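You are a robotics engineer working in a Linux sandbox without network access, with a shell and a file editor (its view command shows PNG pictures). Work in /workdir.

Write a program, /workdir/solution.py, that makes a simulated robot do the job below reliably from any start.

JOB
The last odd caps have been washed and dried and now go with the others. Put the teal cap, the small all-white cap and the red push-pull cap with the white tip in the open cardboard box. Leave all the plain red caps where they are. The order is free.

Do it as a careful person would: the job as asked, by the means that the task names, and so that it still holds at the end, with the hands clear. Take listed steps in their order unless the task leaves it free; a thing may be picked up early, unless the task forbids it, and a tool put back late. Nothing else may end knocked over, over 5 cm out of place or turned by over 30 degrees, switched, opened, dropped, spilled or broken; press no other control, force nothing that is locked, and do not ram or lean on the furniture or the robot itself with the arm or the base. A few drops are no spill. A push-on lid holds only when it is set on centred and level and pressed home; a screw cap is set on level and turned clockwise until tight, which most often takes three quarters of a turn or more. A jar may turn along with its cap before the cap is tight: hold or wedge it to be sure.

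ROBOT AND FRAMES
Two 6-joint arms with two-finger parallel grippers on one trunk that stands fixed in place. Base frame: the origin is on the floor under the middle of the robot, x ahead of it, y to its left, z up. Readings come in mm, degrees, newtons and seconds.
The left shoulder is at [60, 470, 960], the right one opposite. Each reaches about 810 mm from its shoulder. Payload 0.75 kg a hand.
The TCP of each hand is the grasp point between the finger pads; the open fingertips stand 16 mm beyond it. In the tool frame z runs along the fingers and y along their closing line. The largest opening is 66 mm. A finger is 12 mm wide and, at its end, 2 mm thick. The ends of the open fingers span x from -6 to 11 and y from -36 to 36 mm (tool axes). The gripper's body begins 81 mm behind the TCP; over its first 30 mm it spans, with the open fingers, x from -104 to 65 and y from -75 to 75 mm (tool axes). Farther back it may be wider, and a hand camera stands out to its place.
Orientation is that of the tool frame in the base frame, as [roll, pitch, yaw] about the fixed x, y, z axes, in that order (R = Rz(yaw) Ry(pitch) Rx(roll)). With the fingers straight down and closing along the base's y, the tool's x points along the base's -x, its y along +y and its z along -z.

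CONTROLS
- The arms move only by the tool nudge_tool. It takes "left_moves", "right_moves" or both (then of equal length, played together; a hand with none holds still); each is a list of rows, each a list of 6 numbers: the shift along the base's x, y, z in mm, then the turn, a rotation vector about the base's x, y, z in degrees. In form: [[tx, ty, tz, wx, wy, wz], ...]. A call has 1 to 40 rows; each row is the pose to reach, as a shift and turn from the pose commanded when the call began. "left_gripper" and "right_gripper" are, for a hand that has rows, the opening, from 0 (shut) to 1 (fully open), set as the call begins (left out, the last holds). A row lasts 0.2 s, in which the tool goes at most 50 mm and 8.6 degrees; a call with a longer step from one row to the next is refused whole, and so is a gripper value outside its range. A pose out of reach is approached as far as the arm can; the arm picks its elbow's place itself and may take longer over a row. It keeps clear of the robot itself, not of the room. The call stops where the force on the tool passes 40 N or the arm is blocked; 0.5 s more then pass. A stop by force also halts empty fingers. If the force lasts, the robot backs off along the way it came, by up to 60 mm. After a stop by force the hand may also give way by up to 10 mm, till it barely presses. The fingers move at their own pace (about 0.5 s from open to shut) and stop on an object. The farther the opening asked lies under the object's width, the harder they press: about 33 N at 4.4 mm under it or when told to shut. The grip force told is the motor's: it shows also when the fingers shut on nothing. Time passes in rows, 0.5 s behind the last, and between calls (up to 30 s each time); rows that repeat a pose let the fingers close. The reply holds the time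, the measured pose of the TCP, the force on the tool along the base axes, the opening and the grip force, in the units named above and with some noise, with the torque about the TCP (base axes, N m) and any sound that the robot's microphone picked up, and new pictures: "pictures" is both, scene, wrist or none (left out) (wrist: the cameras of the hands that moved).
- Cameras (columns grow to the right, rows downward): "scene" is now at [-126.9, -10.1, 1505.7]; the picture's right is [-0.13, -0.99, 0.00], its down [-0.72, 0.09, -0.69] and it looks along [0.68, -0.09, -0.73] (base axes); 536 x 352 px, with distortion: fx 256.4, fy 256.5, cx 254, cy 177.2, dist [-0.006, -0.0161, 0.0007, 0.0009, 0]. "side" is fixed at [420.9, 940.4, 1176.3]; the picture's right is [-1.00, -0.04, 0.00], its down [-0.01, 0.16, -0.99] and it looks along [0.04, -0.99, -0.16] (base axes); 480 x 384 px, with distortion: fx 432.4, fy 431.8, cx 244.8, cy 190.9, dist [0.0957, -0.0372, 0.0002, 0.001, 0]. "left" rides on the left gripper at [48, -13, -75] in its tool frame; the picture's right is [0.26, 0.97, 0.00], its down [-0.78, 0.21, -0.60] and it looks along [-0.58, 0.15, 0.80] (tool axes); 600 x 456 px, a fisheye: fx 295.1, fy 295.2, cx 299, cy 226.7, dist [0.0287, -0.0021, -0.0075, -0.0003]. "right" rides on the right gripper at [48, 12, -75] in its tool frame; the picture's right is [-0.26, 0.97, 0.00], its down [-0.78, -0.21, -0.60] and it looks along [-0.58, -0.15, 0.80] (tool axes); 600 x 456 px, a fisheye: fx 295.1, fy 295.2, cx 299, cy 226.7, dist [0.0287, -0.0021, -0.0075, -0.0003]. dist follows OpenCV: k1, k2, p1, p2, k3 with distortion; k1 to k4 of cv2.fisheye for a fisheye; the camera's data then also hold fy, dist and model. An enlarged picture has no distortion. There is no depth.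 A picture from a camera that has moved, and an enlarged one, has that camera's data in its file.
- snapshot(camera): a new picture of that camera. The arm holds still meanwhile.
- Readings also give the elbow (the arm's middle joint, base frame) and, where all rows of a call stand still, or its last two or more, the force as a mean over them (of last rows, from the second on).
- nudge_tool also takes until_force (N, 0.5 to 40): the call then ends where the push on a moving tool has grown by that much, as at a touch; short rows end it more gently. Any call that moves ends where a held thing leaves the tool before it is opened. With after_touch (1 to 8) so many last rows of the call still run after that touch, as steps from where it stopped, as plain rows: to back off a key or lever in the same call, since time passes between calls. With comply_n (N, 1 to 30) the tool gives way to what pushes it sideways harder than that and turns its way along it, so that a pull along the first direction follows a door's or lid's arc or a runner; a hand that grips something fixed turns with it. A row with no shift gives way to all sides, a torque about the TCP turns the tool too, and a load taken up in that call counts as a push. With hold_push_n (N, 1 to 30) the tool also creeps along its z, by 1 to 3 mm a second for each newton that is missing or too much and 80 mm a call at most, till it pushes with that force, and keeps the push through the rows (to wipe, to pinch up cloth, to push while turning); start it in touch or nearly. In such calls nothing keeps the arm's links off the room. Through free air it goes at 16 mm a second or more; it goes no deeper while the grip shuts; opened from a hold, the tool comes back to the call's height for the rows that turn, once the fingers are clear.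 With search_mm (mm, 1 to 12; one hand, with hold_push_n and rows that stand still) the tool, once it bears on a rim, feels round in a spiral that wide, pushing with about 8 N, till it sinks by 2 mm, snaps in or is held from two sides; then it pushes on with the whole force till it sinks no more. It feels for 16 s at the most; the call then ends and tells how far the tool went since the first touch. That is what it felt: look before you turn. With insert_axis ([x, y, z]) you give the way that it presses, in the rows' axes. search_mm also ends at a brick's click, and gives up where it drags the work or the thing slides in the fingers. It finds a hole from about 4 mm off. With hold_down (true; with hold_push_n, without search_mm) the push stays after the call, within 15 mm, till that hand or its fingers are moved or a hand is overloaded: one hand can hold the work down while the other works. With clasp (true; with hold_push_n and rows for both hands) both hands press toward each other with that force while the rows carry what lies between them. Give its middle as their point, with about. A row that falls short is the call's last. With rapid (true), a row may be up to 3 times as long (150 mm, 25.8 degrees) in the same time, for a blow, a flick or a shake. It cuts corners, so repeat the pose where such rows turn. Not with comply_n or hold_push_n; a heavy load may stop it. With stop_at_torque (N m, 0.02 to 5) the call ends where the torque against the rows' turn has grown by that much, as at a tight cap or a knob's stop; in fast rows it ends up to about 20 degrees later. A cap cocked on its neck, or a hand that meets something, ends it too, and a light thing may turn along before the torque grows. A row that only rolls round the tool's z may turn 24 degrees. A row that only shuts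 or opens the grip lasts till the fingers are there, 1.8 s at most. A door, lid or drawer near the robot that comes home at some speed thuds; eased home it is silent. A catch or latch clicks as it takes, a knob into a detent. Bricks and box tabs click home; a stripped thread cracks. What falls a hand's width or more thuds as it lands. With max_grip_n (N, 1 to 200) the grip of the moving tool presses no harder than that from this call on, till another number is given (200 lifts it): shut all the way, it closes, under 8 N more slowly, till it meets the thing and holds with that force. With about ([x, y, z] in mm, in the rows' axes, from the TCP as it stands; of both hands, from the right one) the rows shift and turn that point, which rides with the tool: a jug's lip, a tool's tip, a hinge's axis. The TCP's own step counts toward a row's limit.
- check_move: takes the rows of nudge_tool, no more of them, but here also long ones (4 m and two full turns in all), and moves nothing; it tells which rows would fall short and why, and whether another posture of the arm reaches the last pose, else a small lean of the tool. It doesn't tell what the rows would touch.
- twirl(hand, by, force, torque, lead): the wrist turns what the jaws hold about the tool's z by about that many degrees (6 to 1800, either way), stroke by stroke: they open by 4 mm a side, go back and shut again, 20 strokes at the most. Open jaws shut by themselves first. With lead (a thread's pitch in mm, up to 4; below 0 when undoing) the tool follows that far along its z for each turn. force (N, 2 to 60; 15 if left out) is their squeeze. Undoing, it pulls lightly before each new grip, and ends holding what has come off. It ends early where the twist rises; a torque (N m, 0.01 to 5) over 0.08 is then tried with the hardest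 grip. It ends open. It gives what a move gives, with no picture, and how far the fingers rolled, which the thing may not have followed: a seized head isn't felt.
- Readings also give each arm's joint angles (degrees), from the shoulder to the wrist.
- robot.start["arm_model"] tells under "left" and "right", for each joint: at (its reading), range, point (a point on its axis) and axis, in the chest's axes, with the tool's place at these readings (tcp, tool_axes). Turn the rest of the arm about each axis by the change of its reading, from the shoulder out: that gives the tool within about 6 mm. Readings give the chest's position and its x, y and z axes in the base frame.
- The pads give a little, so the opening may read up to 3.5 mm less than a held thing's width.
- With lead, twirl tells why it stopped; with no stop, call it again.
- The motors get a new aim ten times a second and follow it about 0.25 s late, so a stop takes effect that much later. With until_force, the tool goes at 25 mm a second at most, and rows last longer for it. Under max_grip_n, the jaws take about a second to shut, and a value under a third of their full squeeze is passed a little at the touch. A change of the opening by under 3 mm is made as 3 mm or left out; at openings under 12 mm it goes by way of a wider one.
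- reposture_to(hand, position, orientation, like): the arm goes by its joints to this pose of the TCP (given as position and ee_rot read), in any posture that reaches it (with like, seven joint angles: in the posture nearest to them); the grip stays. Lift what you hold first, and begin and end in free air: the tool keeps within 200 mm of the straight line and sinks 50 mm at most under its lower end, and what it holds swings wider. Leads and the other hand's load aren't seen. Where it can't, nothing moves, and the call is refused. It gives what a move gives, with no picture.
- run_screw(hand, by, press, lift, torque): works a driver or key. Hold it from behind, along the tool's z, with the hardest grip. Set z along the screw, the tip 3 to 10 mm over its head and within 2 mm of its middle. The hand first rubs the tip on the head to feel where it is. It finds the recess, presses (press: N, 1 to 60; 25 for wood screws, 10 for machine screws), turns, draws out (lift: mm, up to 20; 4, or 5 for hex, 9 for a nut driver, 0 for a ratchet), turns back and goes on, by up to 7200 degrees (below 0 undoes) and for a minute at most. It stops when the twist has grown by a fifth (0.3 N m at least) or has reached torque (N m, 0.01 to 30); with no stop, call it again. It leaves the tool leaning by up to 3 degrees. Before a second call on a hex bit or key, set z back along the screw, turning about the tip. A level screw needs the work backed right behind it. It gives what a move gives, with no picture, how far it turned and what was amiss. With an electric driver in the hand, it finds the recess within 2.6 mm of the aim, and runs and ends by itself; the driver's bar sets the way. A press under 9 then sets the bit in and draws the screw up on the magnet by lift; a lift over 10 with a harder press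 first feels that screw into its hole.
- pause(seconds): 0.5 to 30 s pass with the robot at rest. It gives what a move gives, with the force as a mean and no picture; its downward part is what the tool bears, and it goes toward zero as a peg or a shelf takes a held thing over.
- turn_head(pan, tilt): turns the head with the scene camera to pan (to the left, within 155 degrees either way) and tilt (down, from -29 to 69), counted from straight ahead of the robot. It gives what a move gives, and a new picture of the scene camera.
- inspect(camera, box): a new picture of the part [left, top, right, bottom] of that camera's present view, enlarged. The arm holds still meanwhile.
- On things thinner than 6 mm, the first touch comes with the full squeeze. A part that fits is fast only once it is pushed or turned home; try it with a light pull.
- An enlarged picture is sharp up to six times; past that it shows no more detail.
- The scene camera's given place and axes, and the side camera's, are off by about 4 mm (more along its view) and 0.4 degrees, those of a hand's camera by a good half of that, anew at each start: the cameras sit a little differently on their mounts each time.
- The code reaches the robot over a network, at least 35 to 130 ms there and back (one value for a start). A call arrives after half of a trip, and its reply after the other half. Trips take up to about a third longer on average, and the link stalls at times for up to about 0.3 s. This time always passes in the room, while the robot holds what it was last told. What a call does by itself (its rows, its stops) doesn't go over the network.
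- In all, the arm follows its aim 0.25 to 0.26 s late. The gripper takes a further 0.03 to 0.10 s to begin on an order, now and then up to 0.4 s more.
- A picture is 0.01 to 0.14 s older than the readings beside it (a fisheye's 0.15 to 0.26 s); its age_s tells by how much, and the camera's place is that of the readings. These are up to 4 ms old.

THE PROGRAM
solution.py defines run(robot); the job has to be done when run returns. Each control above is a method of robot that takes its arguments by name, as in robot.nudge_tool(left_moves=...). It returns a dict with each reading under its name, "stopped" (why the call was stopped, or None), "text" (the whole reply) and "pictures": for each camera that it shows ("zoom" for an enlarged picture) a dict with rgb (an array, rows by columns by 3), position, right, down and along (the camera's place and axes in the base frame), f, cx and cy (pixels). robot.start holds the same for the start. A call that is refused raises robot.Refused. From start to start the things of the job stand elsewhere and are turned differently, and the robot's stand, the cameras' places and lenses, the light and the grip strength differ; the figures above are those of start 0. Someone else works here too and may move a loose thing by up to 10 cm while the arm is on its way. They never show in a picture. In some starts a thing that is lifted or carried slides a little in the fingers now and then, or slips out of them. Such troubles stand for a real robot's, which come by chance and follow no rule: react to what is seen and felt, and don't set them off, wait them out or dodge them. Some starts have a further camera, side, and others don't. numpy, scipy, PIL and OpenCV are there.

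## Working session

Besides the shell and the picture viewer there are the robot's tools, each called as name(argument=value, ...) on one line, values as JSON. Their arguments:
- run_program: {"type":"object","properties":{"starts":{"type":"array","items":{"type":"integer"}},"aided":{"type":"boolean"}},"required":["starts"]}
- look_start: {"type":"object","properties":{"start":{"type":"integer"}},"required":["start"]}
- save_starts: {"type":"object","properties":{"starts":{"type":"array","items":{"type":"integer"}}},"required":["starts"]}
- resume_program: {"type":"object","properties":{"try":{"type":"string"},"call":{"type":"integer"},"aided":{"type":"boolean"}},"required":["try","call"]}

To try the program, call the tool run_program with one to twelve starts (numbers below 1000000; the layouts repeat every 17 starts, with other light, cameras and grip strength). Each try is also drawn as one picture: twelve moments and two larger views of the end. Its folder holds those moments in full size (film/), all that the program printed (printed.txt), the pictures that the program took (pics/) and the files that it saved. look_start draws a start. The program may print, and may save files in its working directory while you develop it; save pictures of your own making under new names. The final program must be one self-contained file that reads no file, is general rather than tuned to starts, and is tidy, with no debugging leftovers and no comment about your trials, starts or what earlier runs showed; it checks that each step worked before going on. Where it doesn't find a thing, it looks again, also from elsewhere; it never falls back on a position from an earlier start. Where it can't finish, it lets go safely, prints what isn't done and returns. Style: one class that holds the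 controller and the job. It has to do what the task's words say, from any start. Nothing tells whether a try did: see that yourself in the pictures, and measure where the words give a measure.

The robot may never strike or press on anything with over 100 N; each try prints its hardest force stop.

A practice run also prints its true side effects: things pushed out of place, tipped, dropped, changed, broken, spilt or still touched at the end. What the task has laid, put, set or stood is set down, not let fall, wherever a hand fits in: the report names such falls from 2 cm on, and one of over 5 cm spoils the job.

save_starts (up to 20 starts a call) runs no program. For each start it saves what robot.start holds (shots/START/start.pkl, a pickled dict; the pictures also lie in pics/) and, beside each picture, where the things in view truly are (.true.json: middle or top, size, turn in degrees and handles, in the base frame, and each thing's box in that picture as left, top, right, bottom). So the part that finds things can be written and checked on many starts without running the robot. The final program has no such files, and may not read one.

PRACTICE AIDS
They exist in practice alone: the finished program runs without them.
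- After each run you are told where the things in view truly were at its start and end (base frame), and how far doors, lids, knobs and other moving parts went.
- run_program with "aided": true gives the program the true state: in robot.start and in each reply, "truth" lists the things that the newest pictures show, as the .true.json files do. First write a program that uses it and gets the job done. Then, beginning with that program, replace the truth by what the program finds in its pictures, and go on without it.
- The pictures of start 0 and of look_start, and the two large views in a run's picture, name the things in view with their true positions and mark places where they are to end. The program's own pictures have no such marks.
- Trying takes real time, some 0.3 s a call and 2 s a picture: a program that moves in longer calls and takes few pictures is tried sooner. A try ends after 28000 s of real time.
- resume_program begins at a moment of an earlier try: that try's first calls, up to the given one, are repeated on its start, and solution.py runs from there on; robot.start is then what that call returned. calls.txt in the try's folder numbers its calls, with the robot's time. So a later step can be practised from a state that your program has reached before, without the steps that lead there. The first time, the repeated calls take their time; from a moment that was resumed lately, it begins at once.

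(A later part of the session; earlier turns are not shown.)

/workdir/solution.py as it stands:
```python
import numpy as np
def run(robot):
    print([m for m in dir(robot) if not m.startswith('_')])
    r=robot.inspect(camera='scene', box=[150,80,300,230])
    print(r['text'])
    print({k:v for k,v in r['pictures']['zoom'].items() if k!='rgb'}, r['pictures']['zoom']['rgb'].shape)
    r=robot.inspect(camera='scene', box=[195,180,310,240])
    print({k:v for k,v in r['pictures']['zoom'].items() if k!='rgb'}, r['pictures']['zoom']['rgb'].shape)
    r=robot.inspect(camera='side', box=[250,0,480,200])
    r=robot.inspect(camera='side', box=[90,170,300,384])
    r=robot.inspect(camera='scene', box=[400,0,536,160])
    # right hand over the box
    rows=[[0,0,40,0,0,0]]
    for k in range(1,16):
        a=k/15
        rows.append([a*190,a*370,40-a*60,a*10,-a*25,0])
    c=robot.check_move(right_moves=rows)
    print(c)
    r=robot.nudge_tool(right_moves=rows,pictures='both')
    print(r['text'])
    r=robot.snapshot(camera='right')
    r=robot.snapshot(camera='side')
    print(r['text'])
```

run_program(starts=[0], aided=true)

```text
start 0: the program ran to its end; ended at 5 s after 9 calls; force stops 0; side effects: none; picture: runs/002_start0/film.png
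truly, at the start (base frame, mm): brown bottle cap middle [430.0, 90.0, 728.0], turned -180.0 degrees; cardboard box middle [601.0, 5.0, 867.0], turned 180.0 degrees; washed bottle cap middle [392.0, -48.0, 730.0], turned -135.0 degrees; push-pull cap middle [447.0, -105.0, 739.0], turned -162.0 degrees
truly, at the end (base frame, mm): brown bottle cap middle [430.0, 90.0, 728.0], turned -180.0 degrees; cardboard box middle [601.0, 5.0, 867.0], turned 180.0 degrees; washed bottle cap middle [392.0, -48.0, 730.0], turned -135.0 degrees; push-pull cap middle [447.0, -105.0, 739.0], turned -162.0 degrees; back box flap middle [614.0, -105.0, 962.0], turned to -0.0 degrees (shut 75.0, open 170.0); marked box flap middle [524.0, 19.0, 955.0], turned to -0.0 degrees (shut 75.0, open 170.0); outer box flap middle [726.0, -8.0, 958.0], turned to -0.0 degrees (shut 250.0, open 0.0); front box flap middle [616.0, 140.0, 962.0], turned to -0.0 degrees (shut 75.0, open 170.0); dried bottle cap middle [480.0, -270.0, 730.0], turned 180.0 degrees; boxed bottle cap middle [671.0, -70.0, 734.0], turned -59.0 degrees; boxed bottle cap middle [674.0, -17.0, 734.0], turned 25.0 degrees; green bucket handle middle [799.0, 97.0, 875.0], turned to -0.0 degrees (shut 0.0, open 256.0)
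truly, parts that move: back box flap turns from 75 (shut) to 170 (open) degrees: -0 at the start, -0 to -0 on the way, -0 at the end; marked box flap turns from 75 (shut) to 170 (open) degrees: -0 at the start, -0 to -0 on the way, -0 at the end; outer box flap turns from 250 (shut) to 0 (open) degrees: -0 at the start, -0 to -0 on the way, -0 at the end; front box flap turns from 75 (shut) to 170 (open) degrees: -0 at the start, -0 to -0 on the way, -0 at the end; green bucket handle turns from 0 (shut) to 256 (open) degrees: -0 at the start, -0 to -0 on the way, -0 at the end
['Refused', 'start']
2.33 times; it has an f, cx and cy of its own
{'position': array([-126.9,  -10.1, 1505.7]), 'right': array([-0.1261, -0.992 ,  0.    ]), 'down': array([-0.7227,  0.0918, -0.6851]), 'along': array([ 0.6796, -0.0864, -0.7285]), 'f': 598.1, 'cx': 336.2, 'cy': 227.6, 'age_s': 0.032} (351, 536, 3)
{'position': array([-126.9,  -10.1, 1505.7]), 'right': array([-0.1261, -0.992 ,  0.    ]), 'down': array([-0.7227,  0.0918, -0.6851]), 'along': array([ 0.6796, -0.0864, -0.7285]), 'f': 1194.1, 'cx': 275.1, 'cy': 22.6, 'age_s': 0.022} (351, 536, 3)
{'stopped': None, 'text': 'every row is in reach', 'every row is in reach': '', 'truth': [{'name': 'brown bottle cap', 'centre': [430.0, 90.0, 728.0], 'size': [24.0, 24.0, 16.0], 'yaw': -180.0, 'tilt': 0, 'foot_top_z': [720.0, 736.0]}, {'name': 'cardboard box', 'centre': [601.0, 5.0, 867.0], 'size': [230.0, 331.0, 295.0], 'yaw': 180.0, 'tilt': 0, 'foot_top_z': [720.0, 1015.0]}, {'name': 'washed bottle cap', 'centre': [392.0, -48.0, 730.0], 'size': [26.0, 26.0, 20.0], 'yaw': -135.0, 'tilt': 0, 'foot_top_z': [720.0, 740.0]}, {'name': 'push-pull cap', 'centre': [447.0, -105.0, 739.0], 'size': [28.0, 28.0, 38.0], 'yaw': -162.0, 'tilt': 0, 'foot_top_z':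 [720.0, 758.0]}], 'pictures': {}}
time: 4.3
left_position: [300.3, 470.5, 1158.2]
left_ee_rot: [-179.9, -0.4, 179.9]
left_ft_force: [0.0, -0.2, -1.3]
left_wrist_torque: [0.03, -0.24, -0.02]
left_finger_gap: 66.0
left_grip_force: 0.0
left_joint angles: [-0.1, -19.3, 0.0, 90.8, 0.1, 108.9, -0.2]
left_elbow: [17.0, 470.0, 1263.2]
right_position: [491.8, -101.3, 1133.9]
right_ee_rot: [170.0, 24.2, 177.9]
right_ft_force: [-18.2, -17.8, -15.0]
right_wrist_torque: [0.18, -0.13, 0.1]
right_finger_gap: 66.0
right_grip_force: 0.0
right_joint angles: [43.9, 35.6, 0.0, 25.8, -9.8, 94.4, 41.0]
right_elbow: [221.1, -315.2, 1169.0]
right joints allow a turn about the tool's z of: [130.0, -210.0]
chest position: [-0.2, 0.1, 960.1]
chest axes: [[1.0, 0.0, 0.0], [0.0, 1.0, 0.0], [0.0, 0.0, 1.0]]
head pan, tilt: [-7.2, 46.8]
taken
```

```bash
cd /workdir && ls -R runs/002_start0; cat runs/002_start0/calls.txt
```

```text
runs/002_start0:
calls.txt
film
film.png
pics
printed.txt
solution.py

runs/002_start0/film:
00_0s.png
01_0s.png
02_0s.png
03_4s.png
04_4s.png
05_4s.png
06_4s.png
07_4s.png
08_4s.png
09_5s.png
10_5s.png
11_5s.png

runs/002_start0/pics:
000_left.json
000_left.png
000_right.json
000_right.png
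000_scene.json
000_scene.png
000_side.json
000_side.png
001_zoom.json
001_zoom.png
002_zoom.json
002_zoom.png
003_zoom.json
003_zoom.png
004_zoom.json
004_zoom.png
005_zoom.json
005_zoom.png
007_right.json
007_right.png
007_scene.json
007_scene.png
008_right.json
008_right.png
009_side.json
009_side.png
1 0.1 s inspect
2 0.2 s inspect
3 0.2 s inspect
4 0.3 s inspect
5 0.4 s inspect
6 0.5 s check_move
7 4.3 s nudge_tool
8 4.4 s snapshot
9 4.5 s snapshot
```

View /workdir/runs/002_start0/film.png

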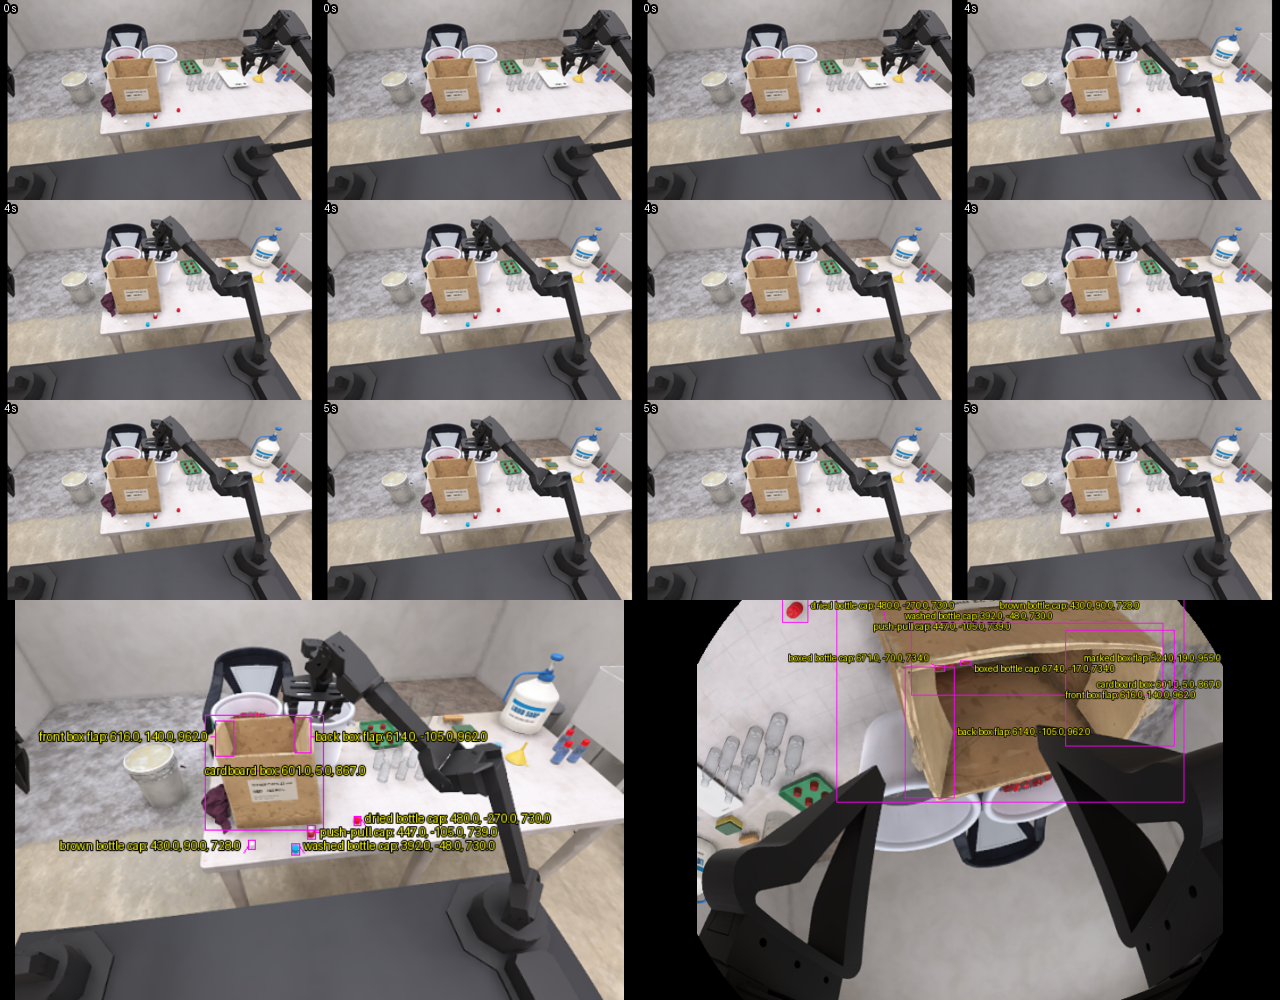

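```bash
cd /workdir && python3 - <<'E'
from PIL import Image
d='runs/002_start0/pics/'
fs=['001_zoom','002_zoom','003_zoom','004_zoom','005_zoom','009_side']
W=Image.new('RGB',(536*3,384*2))
for i,f in enumerate(fs): W.paste(Image.open(d+f+'.png'),((i%3)*536,(i//3)*384))
W.save('pics/a.png')
Image.open(d+'008_right.png').resize((1200,912),Image.LANCZOS).save('pics/b.png')
E
```

```text
(no output)
```

View /workdir/pics/a.png

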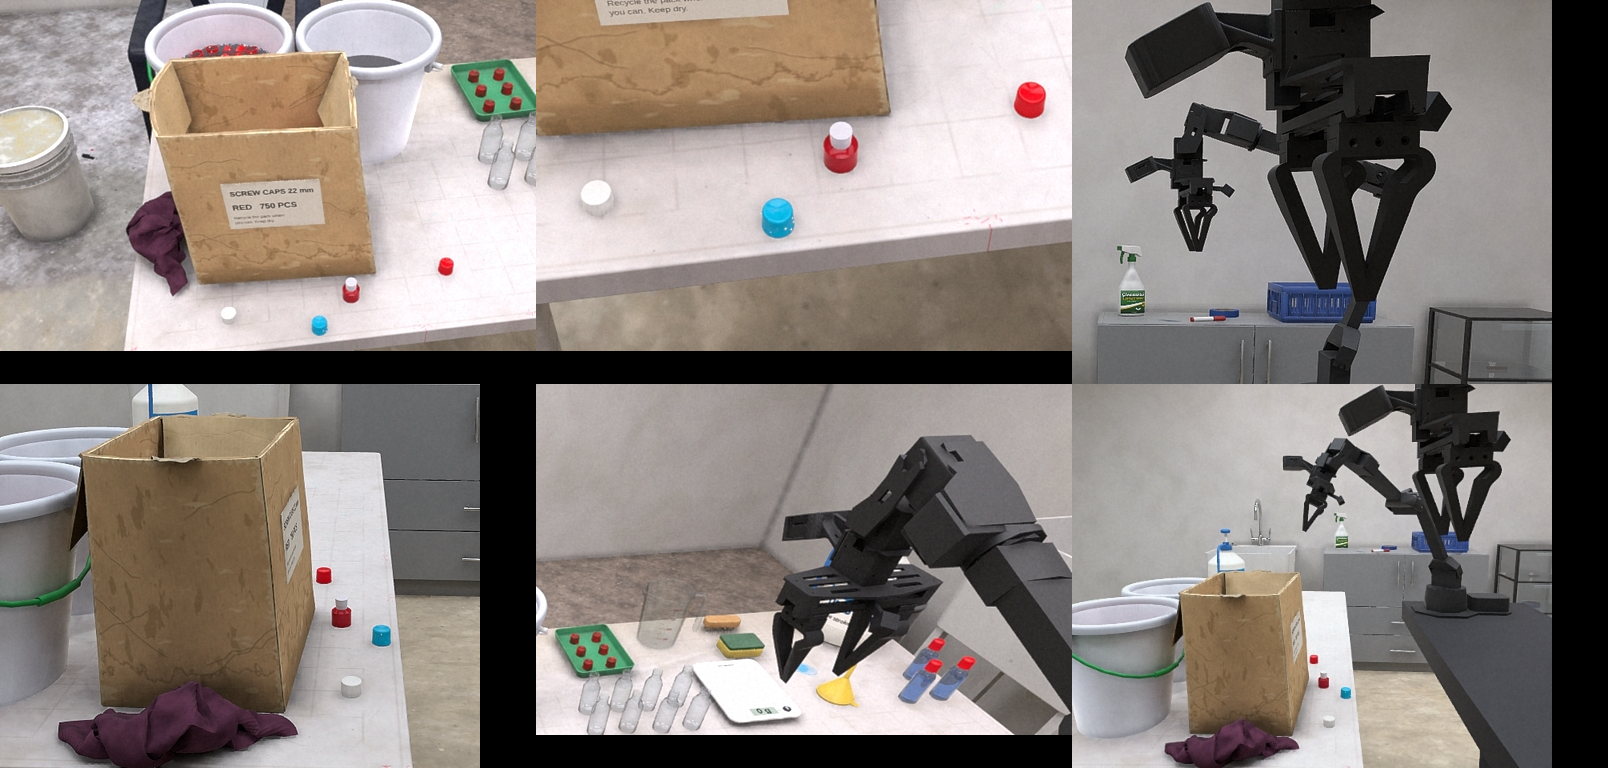

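View /workdir/pics/b.png

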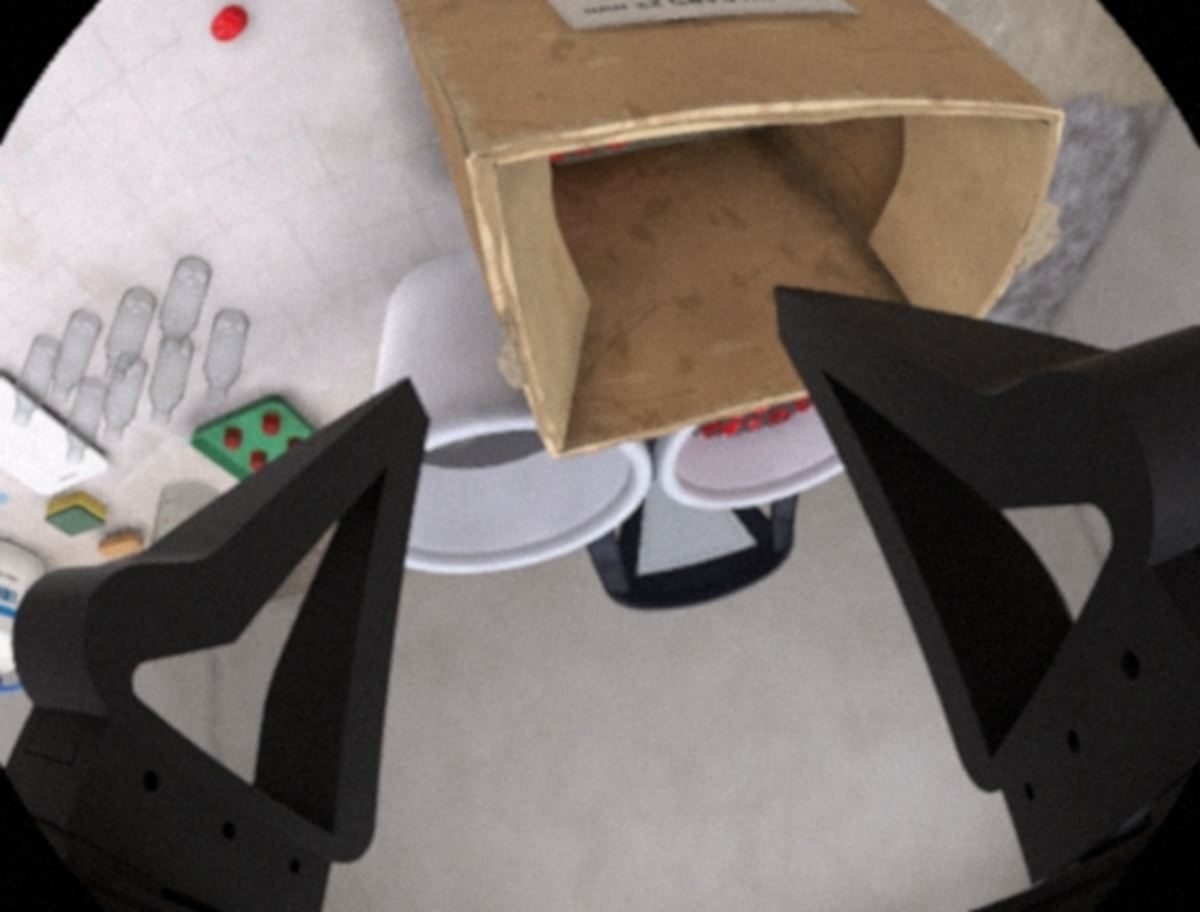

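```bash
mkdir -p /workdir/dev && cd /workdir && cat > dev/base.py <<'E'
import numpy as np, pickle
from scipy.spatial.transform import Rotation as Rot
np.set_printoptions(precision=1,suppress=True,linewidth=150)
def tool_R(az,tilt,roll):
    a,t,r=np.radians([az,tilt,roll])
    z=np.array([np.sin(t)*np.cos(a),np.sin(t)*np.sin(a),-np.cos(t)])
    x=np.array([-np.cos(t)*np.cos(a),-np.cos(t)*np.sin(a),-np.sin(t)])
    y=np.cross(z,x)
    return np.c_[x,y,z]@Rot.from_rotvec([0,0,r]).as_matrix()
class Dev:
    def __init__(s,robot):
        s.r=robot; s.last=robot.start; s.log=[]
        s.cmd={h:s.pose(h) for h in('left','right')}
        s.par={h:np.array([0.,0,0]) for h in('left','right')}
    def pose(s,h):
        return np.array(s.last[h+'_position'],float),Rot.from_euler('xyz',s.last[h+'_ee_rot'],degrees=True).as_matrix()
    def go(s,h,p,par=None,step=30,rstep=6,hold=1,**kw):
        p0,R0=s.cmd[h]; par0=s.par[h]; par=par0 if par is None else np.array(par,float); p=np.array(p,float)
        n=int(np.ceil(max(np.linalg.norm(p-p0)/step,np.abs(par-par0).sum()/rstep,1)))
        poses=[(p0+(p-p0)*k/n,tool_R(*(par0+(par-par0)*k/n))) for k in range(1,n+1)]
        poses+=[poses[-1]]*hold
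        while poses:
            ch,poses=poses[:40],poses[40:]
            p0,R0=s.cmd[h]
            rows=[list(map(float,np.r_[q-p0,Rot.from_matrix(R@R0.T).as_rotvec(degrees=True)])) for q,R in ch]
            s.last=s.r.nudge_tool(**{h+'_moves':rows},**kw)
            s.cmd[h]=ch[-1]
            if s.last['stopped']:
                print('STOP',s.last['stopped']); s.cmd[h]=s.pose(h); break
        s.par[h]=par
        pm,Rm=s.pose(h)
        print(h,'cmd',p,par,'err',pm-p,Rot.from_matrix(Rm@tool_R(*par).T).as_rotvec(degrees=True),'q',s.last[h+'_joint angles'],'F',s.last[h+'_ft_force'],'gap',s.last[h+'_finger_gap'],s.last[h+'_grip_force'],{k:v for k,v in s.last.items() if 'sound' in k})
        return s.last
    def shot(s,cam,box=None,tag=''):
        r=s.r.snapshot(camera=cam) if box is None else s.r.inspect(camera=cam,box=[float(b) for b in box])
        pic=list(r['pictures'].values())[0]
        s.log.append(dict(tag=tag,cam=cam,pic=pic,state={k:v for k,v in s.last.items() if k not in('pictures',)},truth=r.get('truth')))
        return pic
    def save(s): pickle.dump(s.log,open('log.pkl','wb'))
def project(pic,P):
    P=np.atleast_2d(P).astype(float)
    M=np.array([pic['right'],pic['down'],pic['along']]); c=(P-pic['position'])@M.T
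    if pic.get('model')=='fisheye':
        r=np.hypot(c[:,0],c[:,1]); th=np.arctan2(r,c[:,2]); k=pic['dist']
        td=th*(1+k[0]*th**2+k[1]*th**4+k[2]*th**6+k[3]*th**8)
        xy=c[:,:2]*(td/np.maximum(r,1e-9))[:,None]
    else:
        xy=c[:,:2]/c[:,2:]
        if 'dist' in pic:
            k1,k2,p1,p2,k3=pic['dist']; x,y=xy.T; r2=x*x+y*y; f=1+k1*r2+k2*r2**2+k3*r2**3
            xy=np.c_[x*f+2*p1*x*y+p2*(r2+2*x*x),y*f+p1*(r2+2*y*y)+2*p2*x*y]
    return xy*[pic['f'],pic.get('fy',pic['f'])]+[pic['cx'],pic['cy']]
def rays(pic,uv):
    uv=np.atleast_2d(uv).astype(float)
    xy=(uv-[pic['cx'],pic['cy']])/[pic['f'],pic.get('fy',pic['f'])]
    if pic.get('model')=='fisheye':
        td=np.hypot(*xy.T); th=td.copy(); k=pic['dist']
        for _ in range(8): th=td/(1+k[0]*th**2+k[1]*th**4+k[2]*th**6+k[3]*th**8)
        c=np.c_[xy*(np.sin(th)/np.maximum(td,1e-9))[:,None],np.cos(th)]
    else:
        if 'dist' in pic:
            import cv2
            xy=cv2.undistortPoints(xy[:,None],np.eye(3),np.array(pic['dist']))[:,0]
        c=np.c_[xy,np.ones(len(xy))]; c/=np.linalg.norm(c,axis=1)[:,None]
    return c@np.array([pic['right'],pic['down'],pic['along']])
def onplane(pic,uv,z):
    d=rays(pic,uv); o=np.array(pic['position']); return o+d*((z-o[2])/d[:,2])[:,None]
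E
cat > dev/e1.py <<'E'
def run(robot):
    d=Dev(robot); side=robot.start['pictures']['side']
    def sidezoom(P,half,tag):
        u,v=project(side,P)[0]; d.shot('side',[u-half,v-half*.8,u+half,v+half*.8],tag)
    # hand silhouettes
    d.go('left',[420,400,1020],[0,0,0]); sidezoom([420,400,1130],130,'sil_x')
    d.go('left',[420,400,1020],[0,0,90]); sidezoom([420,400,1130],130,'sil_y')
    d.go('left',[420,400,1020],[0,0,90],left_gripper=0.4,hold=4); sidezoom([420,400,1130],130,'sil_y2')
    d.go('left',[300,470,1160],[0,0,0],left_gripper=1)
    d.go('right',[400,-300,1160],[40,20,0])
    d.go('right',[450,-200,1160],[40,45,160])
    d.go('right',[570,-30,1100],[40,50,160],hold=2); d.shot('right',tag='in'); d.shot('side'); d.shot('right',[150,50,450,280],'inz')
    d.go('right',[600,0,1070],[40,55,160],hold=2); d.shot('right',tag='in'); d.shot('side'); d.shot('right',[150,50,450,280],'inz')
    print(d.last['truth'])
    d.save()
E
cat dev/base.py dev/e1.py > solution.py
```

```text
(no output)
```

run_program(starts=[0], aided=true)

```text
start 0: the program ran to its end; ended at 26 s after 17 calls; force stops 0; side effects: none; picture: runs/003_start0/film.png
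truly, at the start (base frame, mm): brown bottle cap middle [430.0, 90.0, 728.0], turned -180.0 degrees; cardboard box middle [601.0, 5.0, 867.0], turned 180.0 degrees; washed bottle cap middle [392.0, -48.0, 730.0], turned -135.0 degrees; push-pull cap middle [447.0, -105.0, 739.0], turned -162.0 degrees
truly, at the end (base frame, mm): brown bottle cap middle [430.0, 90.0, 728.0], turned -180.0 degrees; cardboard box middle [601.0, 5.0, 867.0], turned 180.0 degrees; washed bottle cap middle [392.0, -48.0, 730.0], turned -135.0 degrees; push-pull cap middle [447.0, -105.0, 739.0], turned -162.0 degrees; marked box flap middle [524.0, 19.0, 955.0], turned to -0.0 degrees (shut 75.0, open 170.0); back box flap middle [614.0, -105.0, 962.0], turned to -0.0 degrees (shut 75.0, open 170.0); outer box flap middle [726.0, -8.0, 958.0], turned to -0.0 degrees (shut 250.0, open 0.0); front box flap middle [616.0, 140.0, 962.0], turned to -0.0 degrees (shut 75.0, open 170.0); green bucket handle middle [799.0, 97.0, 875.0], turned to -0.0 degrees (shut 0.0, open 256.0); washed bottle cap middle [831.0, 16.0, 879.0], turned 145.0 degrees; washed bottle cap middle [830.0, 54.0, 879.0], turned 168.0 degrees; washed bottle cap middle [860.0, 10.0, 876.0], turned 40.0 degrees; washed bottle cap middle [860.0, 47.0, 875.0], turned -21.0 degrees; washed bottle cap middle [844.0, 100.0, 878.0], turned 179.0 degrees; washed bottle cap middle [855.0, 77.0, 876.0], turned 172.0 degrees; boxed bottle cap middle [595.0, -15.0, 734.0], turned 136.0 degrees
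truly, parts that move: front box flap turns from 75 (shut) to 170 (open) degrees: -0 at the start, -0 to -0 on the way, -0 at the end; marked box flap turns from 75 (shut) to 170 (open) degrees: -0 at the start, -0 to -0 on the way, -0 at the end; back box flap turns from 75 (shut) to 170 (open) degrees: -0 at the start, -0 to -0 on the way, -0 at the end; outer box flap turns from 250 (shut) to 0 (open) degrees: -0 at the start, -0 to -0 on the way, -0 at the end; green bucket handle turns from 0 (shut) to 256 (open) degrees: -0 at the start, -0 to -0 on the way, -0 at the end; white bucket handle turns from 0 (shut) to 256 (open) degrees: -0 at the start, -0 to -0 on the way, -0 at the end
, 867.0], 'size': [230.0, 331.0, 295.0], 'yaw': 180.0, 'tilt': 0, 'foot_top_z': [720.0, 1015.0]}, {'name': 'washed bottle cap', 'centre': [392.0, -48.0, 730.0], 'size': [26.0, 26.0, 20.0], 'yaw': -135.0, 'tilt': 0, 'foot_top_z': [720.0, 740.0]}, {'name': 'push-pull cap', 'centre': [447.0, -105.0, 739.0], 'size': [28.0, 28.0, 38.0], 'yaw': -162.0, 'tilt': 0, 'foot_top_z': [720.0, 758.0]}, {'name': 'marked box flap', 'centre': [524.0, 19.0, 955.0], 'handles': [[526.0, 10.0, 899.0]], 'moves': 'turns', 'axis': [-0.07, -1.0, 0.0], 'pivot': [522.0, 9.0, 1008.0], 'now': -0.0, 'shut_open': [75.0, 170.0]}, {'name': 'back box flap', 'centre': [614.0, -105.0, 962.0], 'handles': [[613.0, -92.0, 914.0]], 'moves': 'turns', 'axis': [1.0, -0.06, 0.0], 'pivot': [609.0, -121.0, 1008.0], 'now': -0.0, 'shut_open': [75.0, 170.0]}, {'name': 'outer box flap', 'centre': [726.0, -8.0, 958.0], 'handles': [[735.0, -29.0, 914.0]], 'moves': 'turns', 'axis': [-0.04, -1.0, 0.0], 'pivot': [713.0, 6.0, 1008.0], 'now': -0.0, 'shut_open': [250.0, 0.0]}, {'name': 'front box flap', 'centre': [616.0, 140.0, 962.0], 'handles':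 [[628.0, 139.0, 914.0]], 'moves': 'turns', 'axis': [-1.0, 0.03, 0.0], 'pivot': [633.0, 150.0, 1008.0], 'now': -0.0, 'shut_open': [75.0, 170.0]}, {'name': 'green bucket handle', 'centre': [799.0, 97.0, 875.0], 'handles': [[759.0, 111.0, 842.0]], 'moves': 'turns', 'axis': [0.34, 0.94, 0.0], 'pivot': [867.0, 72.0, 932.0], 'now': -0.0, 'shut_open': [0.0, 256.0]}, {'name': 'washed bottle cap', 'centre': [830.0, 54.0, 879.0], 'size': [26.0, 26.0, 20.0], 'yaw': 168.0, 'tilt': 168, 'foot_top_z': [866.0, 893.0]}, {'name': 'washed bottle cap', 'centre': [828.0, 80.0, 878.0], 'size': [26.0, 26.0, 20.0], 'yaw': -180.0, 'tilt': 175, 'foot_top_z': [866.0, 889.0]}, {'name': 'washed bottle cap', 'centre': [860.0, 10.0, 876.0], 'size': [26.0, 26.0, 20.0], 'yaw': 40.0, 'tilt': 35, 'foot_top_z': [857.0, 894.0]}, {'name': 'washed bottle cap', 'centre': [860.0, 47.0, 875.0], 'size': [26.0, 26.0, 20.0], 'yaw': -21.0, 'tilt': 13, 'foot_top_z': [862.0, 889.0]}, {'name': 'washed bottle cap', 'centre': [844.0, 100.0, 878.0], 'size': [26.0, 26.0, 20.0], 'yaw': 179.0, 'tilt': 176, 'foot_top_z': [867.0, 889.0]}, {'name': 'washed bottle cap', 'centre': [855.0, 77.0, 876.0], 'size': [26.0, 26.0, 20.0], 'yaw': 172.0, 'tilt': 12, 'foot_top_z': [862.0, 889.0]}, {'name': 'boxed bottle cap', 'centre': [595.0, -15.0, 734.0], 'size': [26.0, 26.0, 20.0], 'yaw': 136.0, 'tilt': 0, 'foot_top_z': [724.0, 744.0]}]
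```

```bash
cd /workdir && cut -c1-260 runs/003_start0/printed.txt; ls runs/003_start0 runs/003_start0/pics | tr '\n' ' '; cat > dev/mont.py <<'E'
import sys
from PIL import Image
def mont(ims,out,cols=3,scale=1):
    ims=[Image.open(i) if isinstance(i,str) else (i if isinstance(i,Image.Image) else Image.fromarray(i)) for i in ims]
    if scale!=1: ims=[i.resize((int(i.width*scale),int(i.height*scale)),Image.LANCZOS) for i in ims]
    w=max(i.width for i in ims);h=max(i.height for i in ims)
    W=Image.new('RGB',(w*min(cols,len(ims)),h*((len(ims)+cols-1)//cols)))
    for k,i in enumerate(ims): W.paste(i,((k%cols)*w,(k//cols)*h))
    W.save(out)
if __name__=='__main__':
    mont(sys.argv[4:],sys.argv[1],int(sys.argv[2]),float(sys.argv[3]))
E
python3 dev/mont.py pics/a.png 3 1 $(ls runs/003_start0/pics/*.png | grep -v 000_)
```

```text
left cmd [ 420.  400. 1020.] [0. 0. 0.] err [-5.   0.8 -1. ] [ 0.1  0.4 -0.1] q [11.0, 1.2, 0.0, 96.5, 0.0, 82.8, 10.9] F [-12.2, 3.3, -3.7] gap 66.0 0.0 {}
left cmd [ 420.  400. 1020.] [ 0.  0. 90.] err [-2.5  0.1 -1.3] [-0.5  0.7  0.3] q [10.7, 1.8, 0.0, 95.8, 0.6, 83.1, -79.2] F [-2.3, 0.0, 2.8] gap 66.0 0.0 {}
left cmd [ 420.  400. 1020.] [ 0.  0. 90.] err [-2.4  0.1 -1.2] [-0.5  0.7  0.3] q [10.7, 1.8, 0.0, 95.7, 0.6, 83.1, -79.2] F [-12.1, 2.7, -4.8] gap 25.9 0.1 {}
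left cmd [ 300.  470. 1160.] [0. 0. 0.] err [ 3.9 -1.  -6.8] [ 0.   1.4 -0.5] q [0.2, -18.3, 0.0, 91.0, 0.0, 108.8, -0.3] F [2.9, -1.5, -9.0] gap 66.0 0.0 {}
right cmd [ 400. -300. 1160.] [40. 20.  0.] err [-3.8 -3.6 -2.4] [ 0.   0.7 -0.6] q [23.3, -7.1, 0.0, 81.4, 5.7, 87.0, -15.4] F [-11.8, -7.0, -11.1] gap 66.0 0.0 {}
right cmd [ 450. -200. 1160.] [ 40.  45. 160.] err [-1.  -1.5  1.8] [-1.1  0.6 -0.1] q [32.6, -4.1, 0.0, 86.0, 5.8, 54.5, 151.0] F [1.1, -1.3, 6.3] gap 66.0 0.1 {}
right cmd [ 570.  -30. 1100.] [ 40.  50. 160.] err [ 0.2 -2.5 -7.7] [-1.3  1.2 -0.3] q [40.9, 37.5, 0.0, 40.3, -1.4, 54.0, 161.4] F [-24.0, -21.3, -12.5] gap 66.0 0.0 {}
right cmd [ 600.    0. 1070.] [ 40.  55. 160.] err [-0.7 -3.5 -9.9] [-1.9  1.5 -0.5] q [41.3, 47.3, 0.0, 30.9, -2.3, 49.2, 162.1] F [-24.2, -22.0, -7.8] gap 66.0 0.0 {}
[{'name': 'brown bottle cap', 'centre': [430.0, 90.0, 728.0], 'size': [24.0, 24.0, 16.0], 'yaw': -180.0, 'tilt': 0, 'foot_top_z': [720.0, 736.0]}, {'name': 'cardboard box', 'centre': [601.0, 5.0, 867.0], 'size': [230.0, 331.0, 295.0], 'yaw': 180.0, 'tilt': 0, 
runs/003_start0: calls.txt film film.png log.pkl pics printed.txt solution.py  runs/003_start0/pics: 000_left.json 000_left.png 000_right.json 000_right.png 000_scene.json 000_scene.png 000_side.json 000_side.png 002_zoom.json 002_zoom.png 005_zoom.json 005_zoom.png 007_zoom.json 007_zoom.png 014_right.json 014_right.png 015_side.json 015_side.png 016_zoom.json 016_zoom.png 018_right.json 018_right.png 019_side.json 019_side.png 020_zoom.json 020_zoom.png 
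```

View /workdir/pics/a.png

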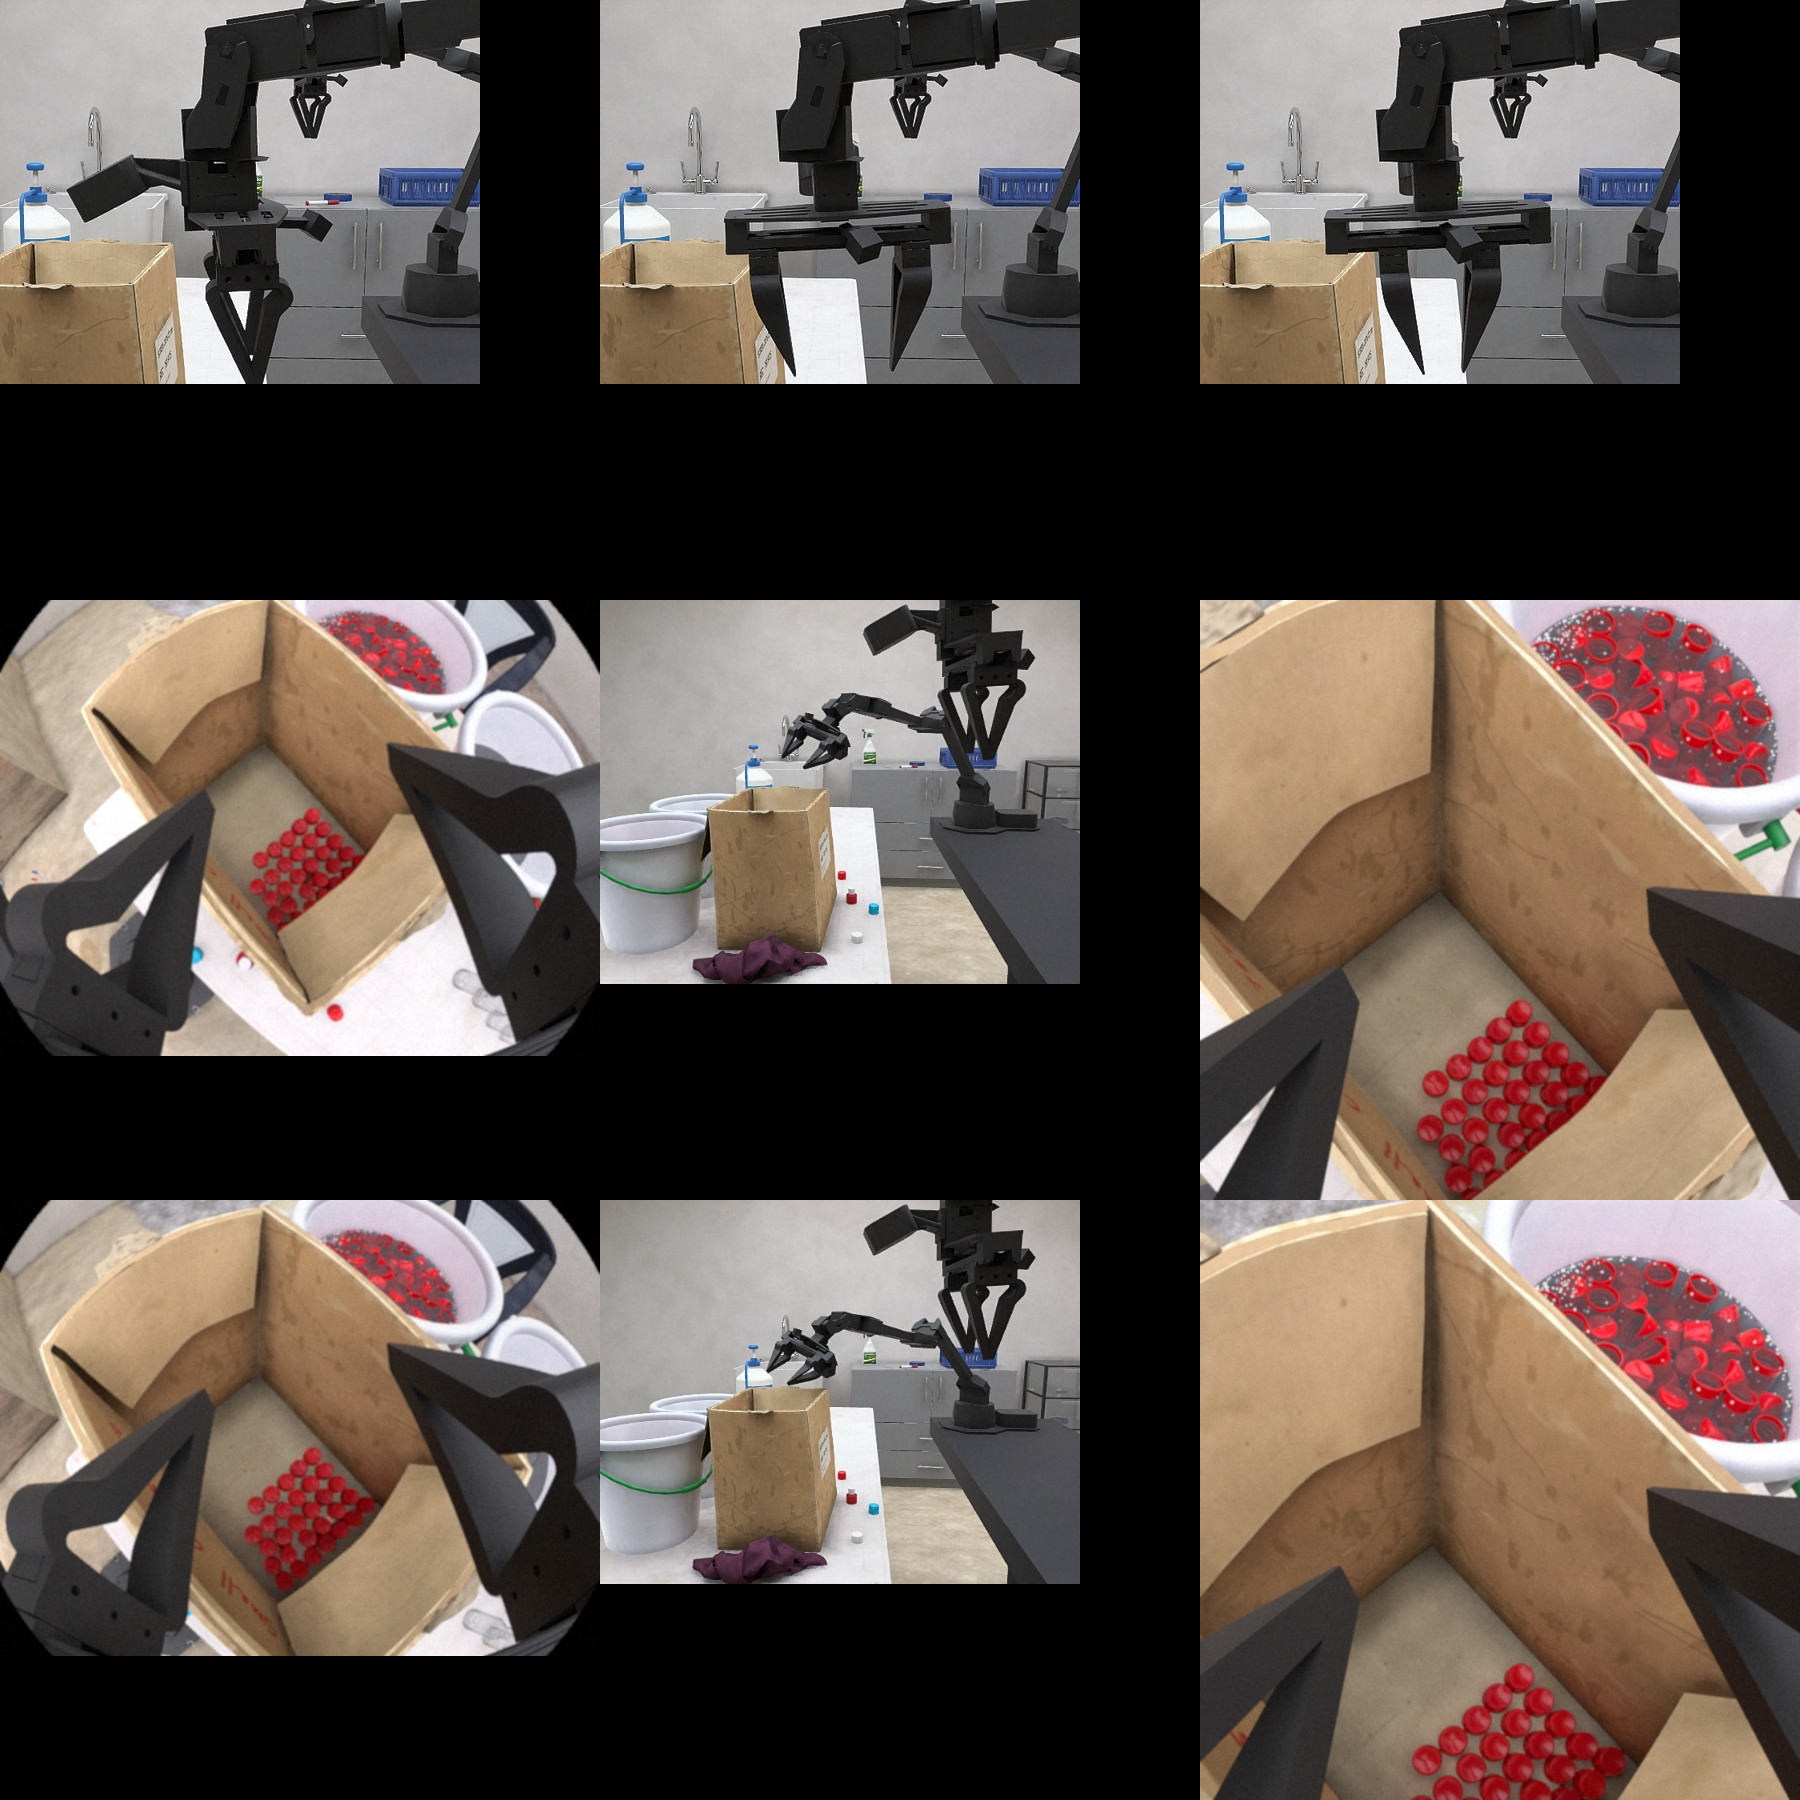

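```bash
cd /workdir && python3 dev/mont.py pics/a.png 2 2 runs/003_start0/pics/002_zoom.png runs/003_start0/pics/005_zoom.png
cat > dev/e2.py <<'E'
def run(robot):
    d=Dev(robot); side=robot.start['pictures']['side']; sc=robot.start['pictures']['scene']
    def zoom(cam,P,half,tag):
        u,v=project(robot.start['pictures'][cam],P)[0]; d.shot(cam,[u-half,v-half*.7,u+half,v+half*.7],tag)
    T={t['name']:t for t in robot.start['truth']}
    c=np.array(T['brown bottle cap']['centre'])
    h='left'; par=[-30,15,0]
    par=[-10,30,0]
    z=tool_R(*par)[:,2]
    d.go(h,[330,250,1100],par)
    g=c+[0,0,12]
    for dist in (150,80,40,15):
        d.go(h,g-dist*z,par,hold=2); d.shot(h,tag='app'); zoom('side',c+[0,0,50],70,'app'); zoom('scene',c+[0,0,30],45,'app')
    d.save()
E
cat dev/base.py dev/e2.py > solution.py
```

```text
(no output)
```

View /workdir/pics/a.png

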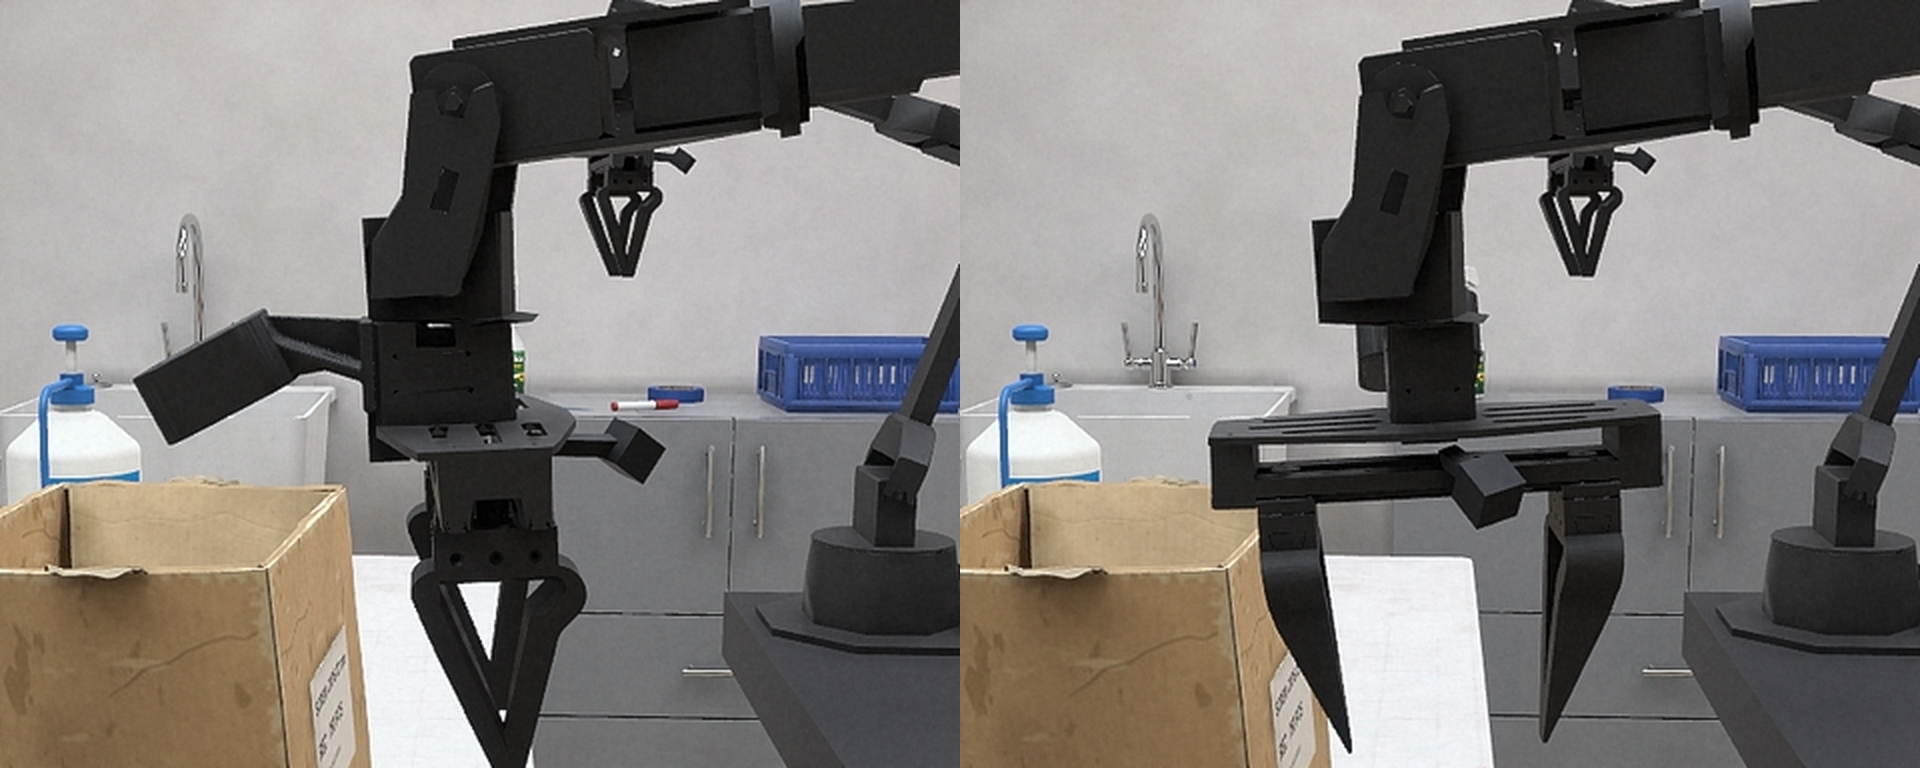

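run_program(starts=[0], aided=true)

```text
start 0: the program ran to its end; ended at 11 s after 17 calls; force stops 0; side effects: none; picture: runs/004_start0/film.png
truly, at the start (base frame, mm): brown bottle cap middle [430.0, 90.0, 728.0], turned -180.0 degrees; cardboard box middle [601.0, 5.0, 867.0], turned 180.0 degrees; washed bottle cap middle [392.0, -48.0, 730.0], turned -135.0 degrees; push-pull cap middle [447.0, -105.0, 739.0], turned -162.0 degrees
truly, at the end (base frame, mm): brown bottle cap middle [430.0, 90.0, 728.0], turned -180.0 degrees; cardboard box middle [601.0, 5.0, 867.0], turned 180.0 degrees; washed bottle cap middle [392.0, -48.0, 730.0], turned -135.0 degrees; push-pull cap middle [447.0, -105.0, 739.0], turned -162.0 degrees; rag middle [614.0, 203.0, 740.0], its own corners [[590.0, 183.0, 721.0], [485.0, 181.0, 721.0], [584.0, 165.0, 763.0], [743.0, 171.0, 721.0]], 18% lying open; front box flap middle [616.0, 140.0, 962.0], turned to -0.0 degrees (shut 75.0, open 170.0); back box flap middle [614.0, -105.0, 962.0], turned to -0.0 degrees (shut 75.0, open 170.0); dried bottle cap middle [480.0, -270.0, 730.0], turned 180.0 degrees; outer box flap middle [726.0, -8.0, 958.0], turned to -0.0 degrees (shut 250.0, open 0.0); green bucket handle middle [799.0, 97.0, 875.0], turned to -0.0 degrees (shut 0.0, open 256.0)
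truly, parts that move: front box flap turns from 75 (shut) to 170 (open) degrees: -0 at the start, -0 to -0 on the way, -0 at the end; back box flap turns from 75 (shut) to 170 (open) degrees: -0 at the start, -0 to -0 on the way, -0 at the end; outer box flap turns from 250 (shut) to 0 (open) degrees: -0 at the start, -0 to -0 on the way, -0 at the end; green bucket handle turns from 0 (shut) to 256 (open) degrees: -0 at the start, -0 to -0 on the way, -0 at the end
left cmd [ 330.  250. 1100.] [-10.  30.   0.] err [-2.2  1.1  3.3] [-0.  -0.2  0.2] q [50.1, -18.1, 0.0, 105.8, -20.3, 69.7, 43.6] F [0.5, 0.4, 7.1] gap 66.0 0.0 {}
left cmd [356.1 103.  869.9] [-10.  30.   0.] err [-3.9  5.  -3.2] [ 0.8 -0.1  0.3] q [60.9, 20.1, 0.0, 107.2, -38.1, 39.9, 77.8] F [-6.0, 10.8, 4.3] gap 66.0 0.1 {}
left cmd [390.6  96.9 809.3] [-10.  30.   0.] err [-4.7  4.8 -3.2] [ 0.8 -0.1 -0. ] q [57.3, 30.7, 0.0, 103.3, -43.5, 32.9, 81.5] F [-7.8, 10.8, 5.6] gap 66.0 0.1 {}
left cmd [410.3  93.5 774.6] [-10.  30.   0.] err [-6.2  3.8 -1.4] [ 0.7 -0.1  0. ] q [55.5, 36.9, 0.0, 99.8, -46.4, 30.1, 83.4] F [-6.9, 9.2, 6.9] gap 66.0 0.1 {}
left cmd [422.6  91.3 753. ] [-10.  30.   0.] err [-5.2  4.1 -3. ] [ 0.7 -0.1  0. ] q [54.2, 41.2, 0.0, 96.9, -48.2, 28.5, 84.4] F [-8.5, 9.8, 7.8] gap 66.0 0.1 {}
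```

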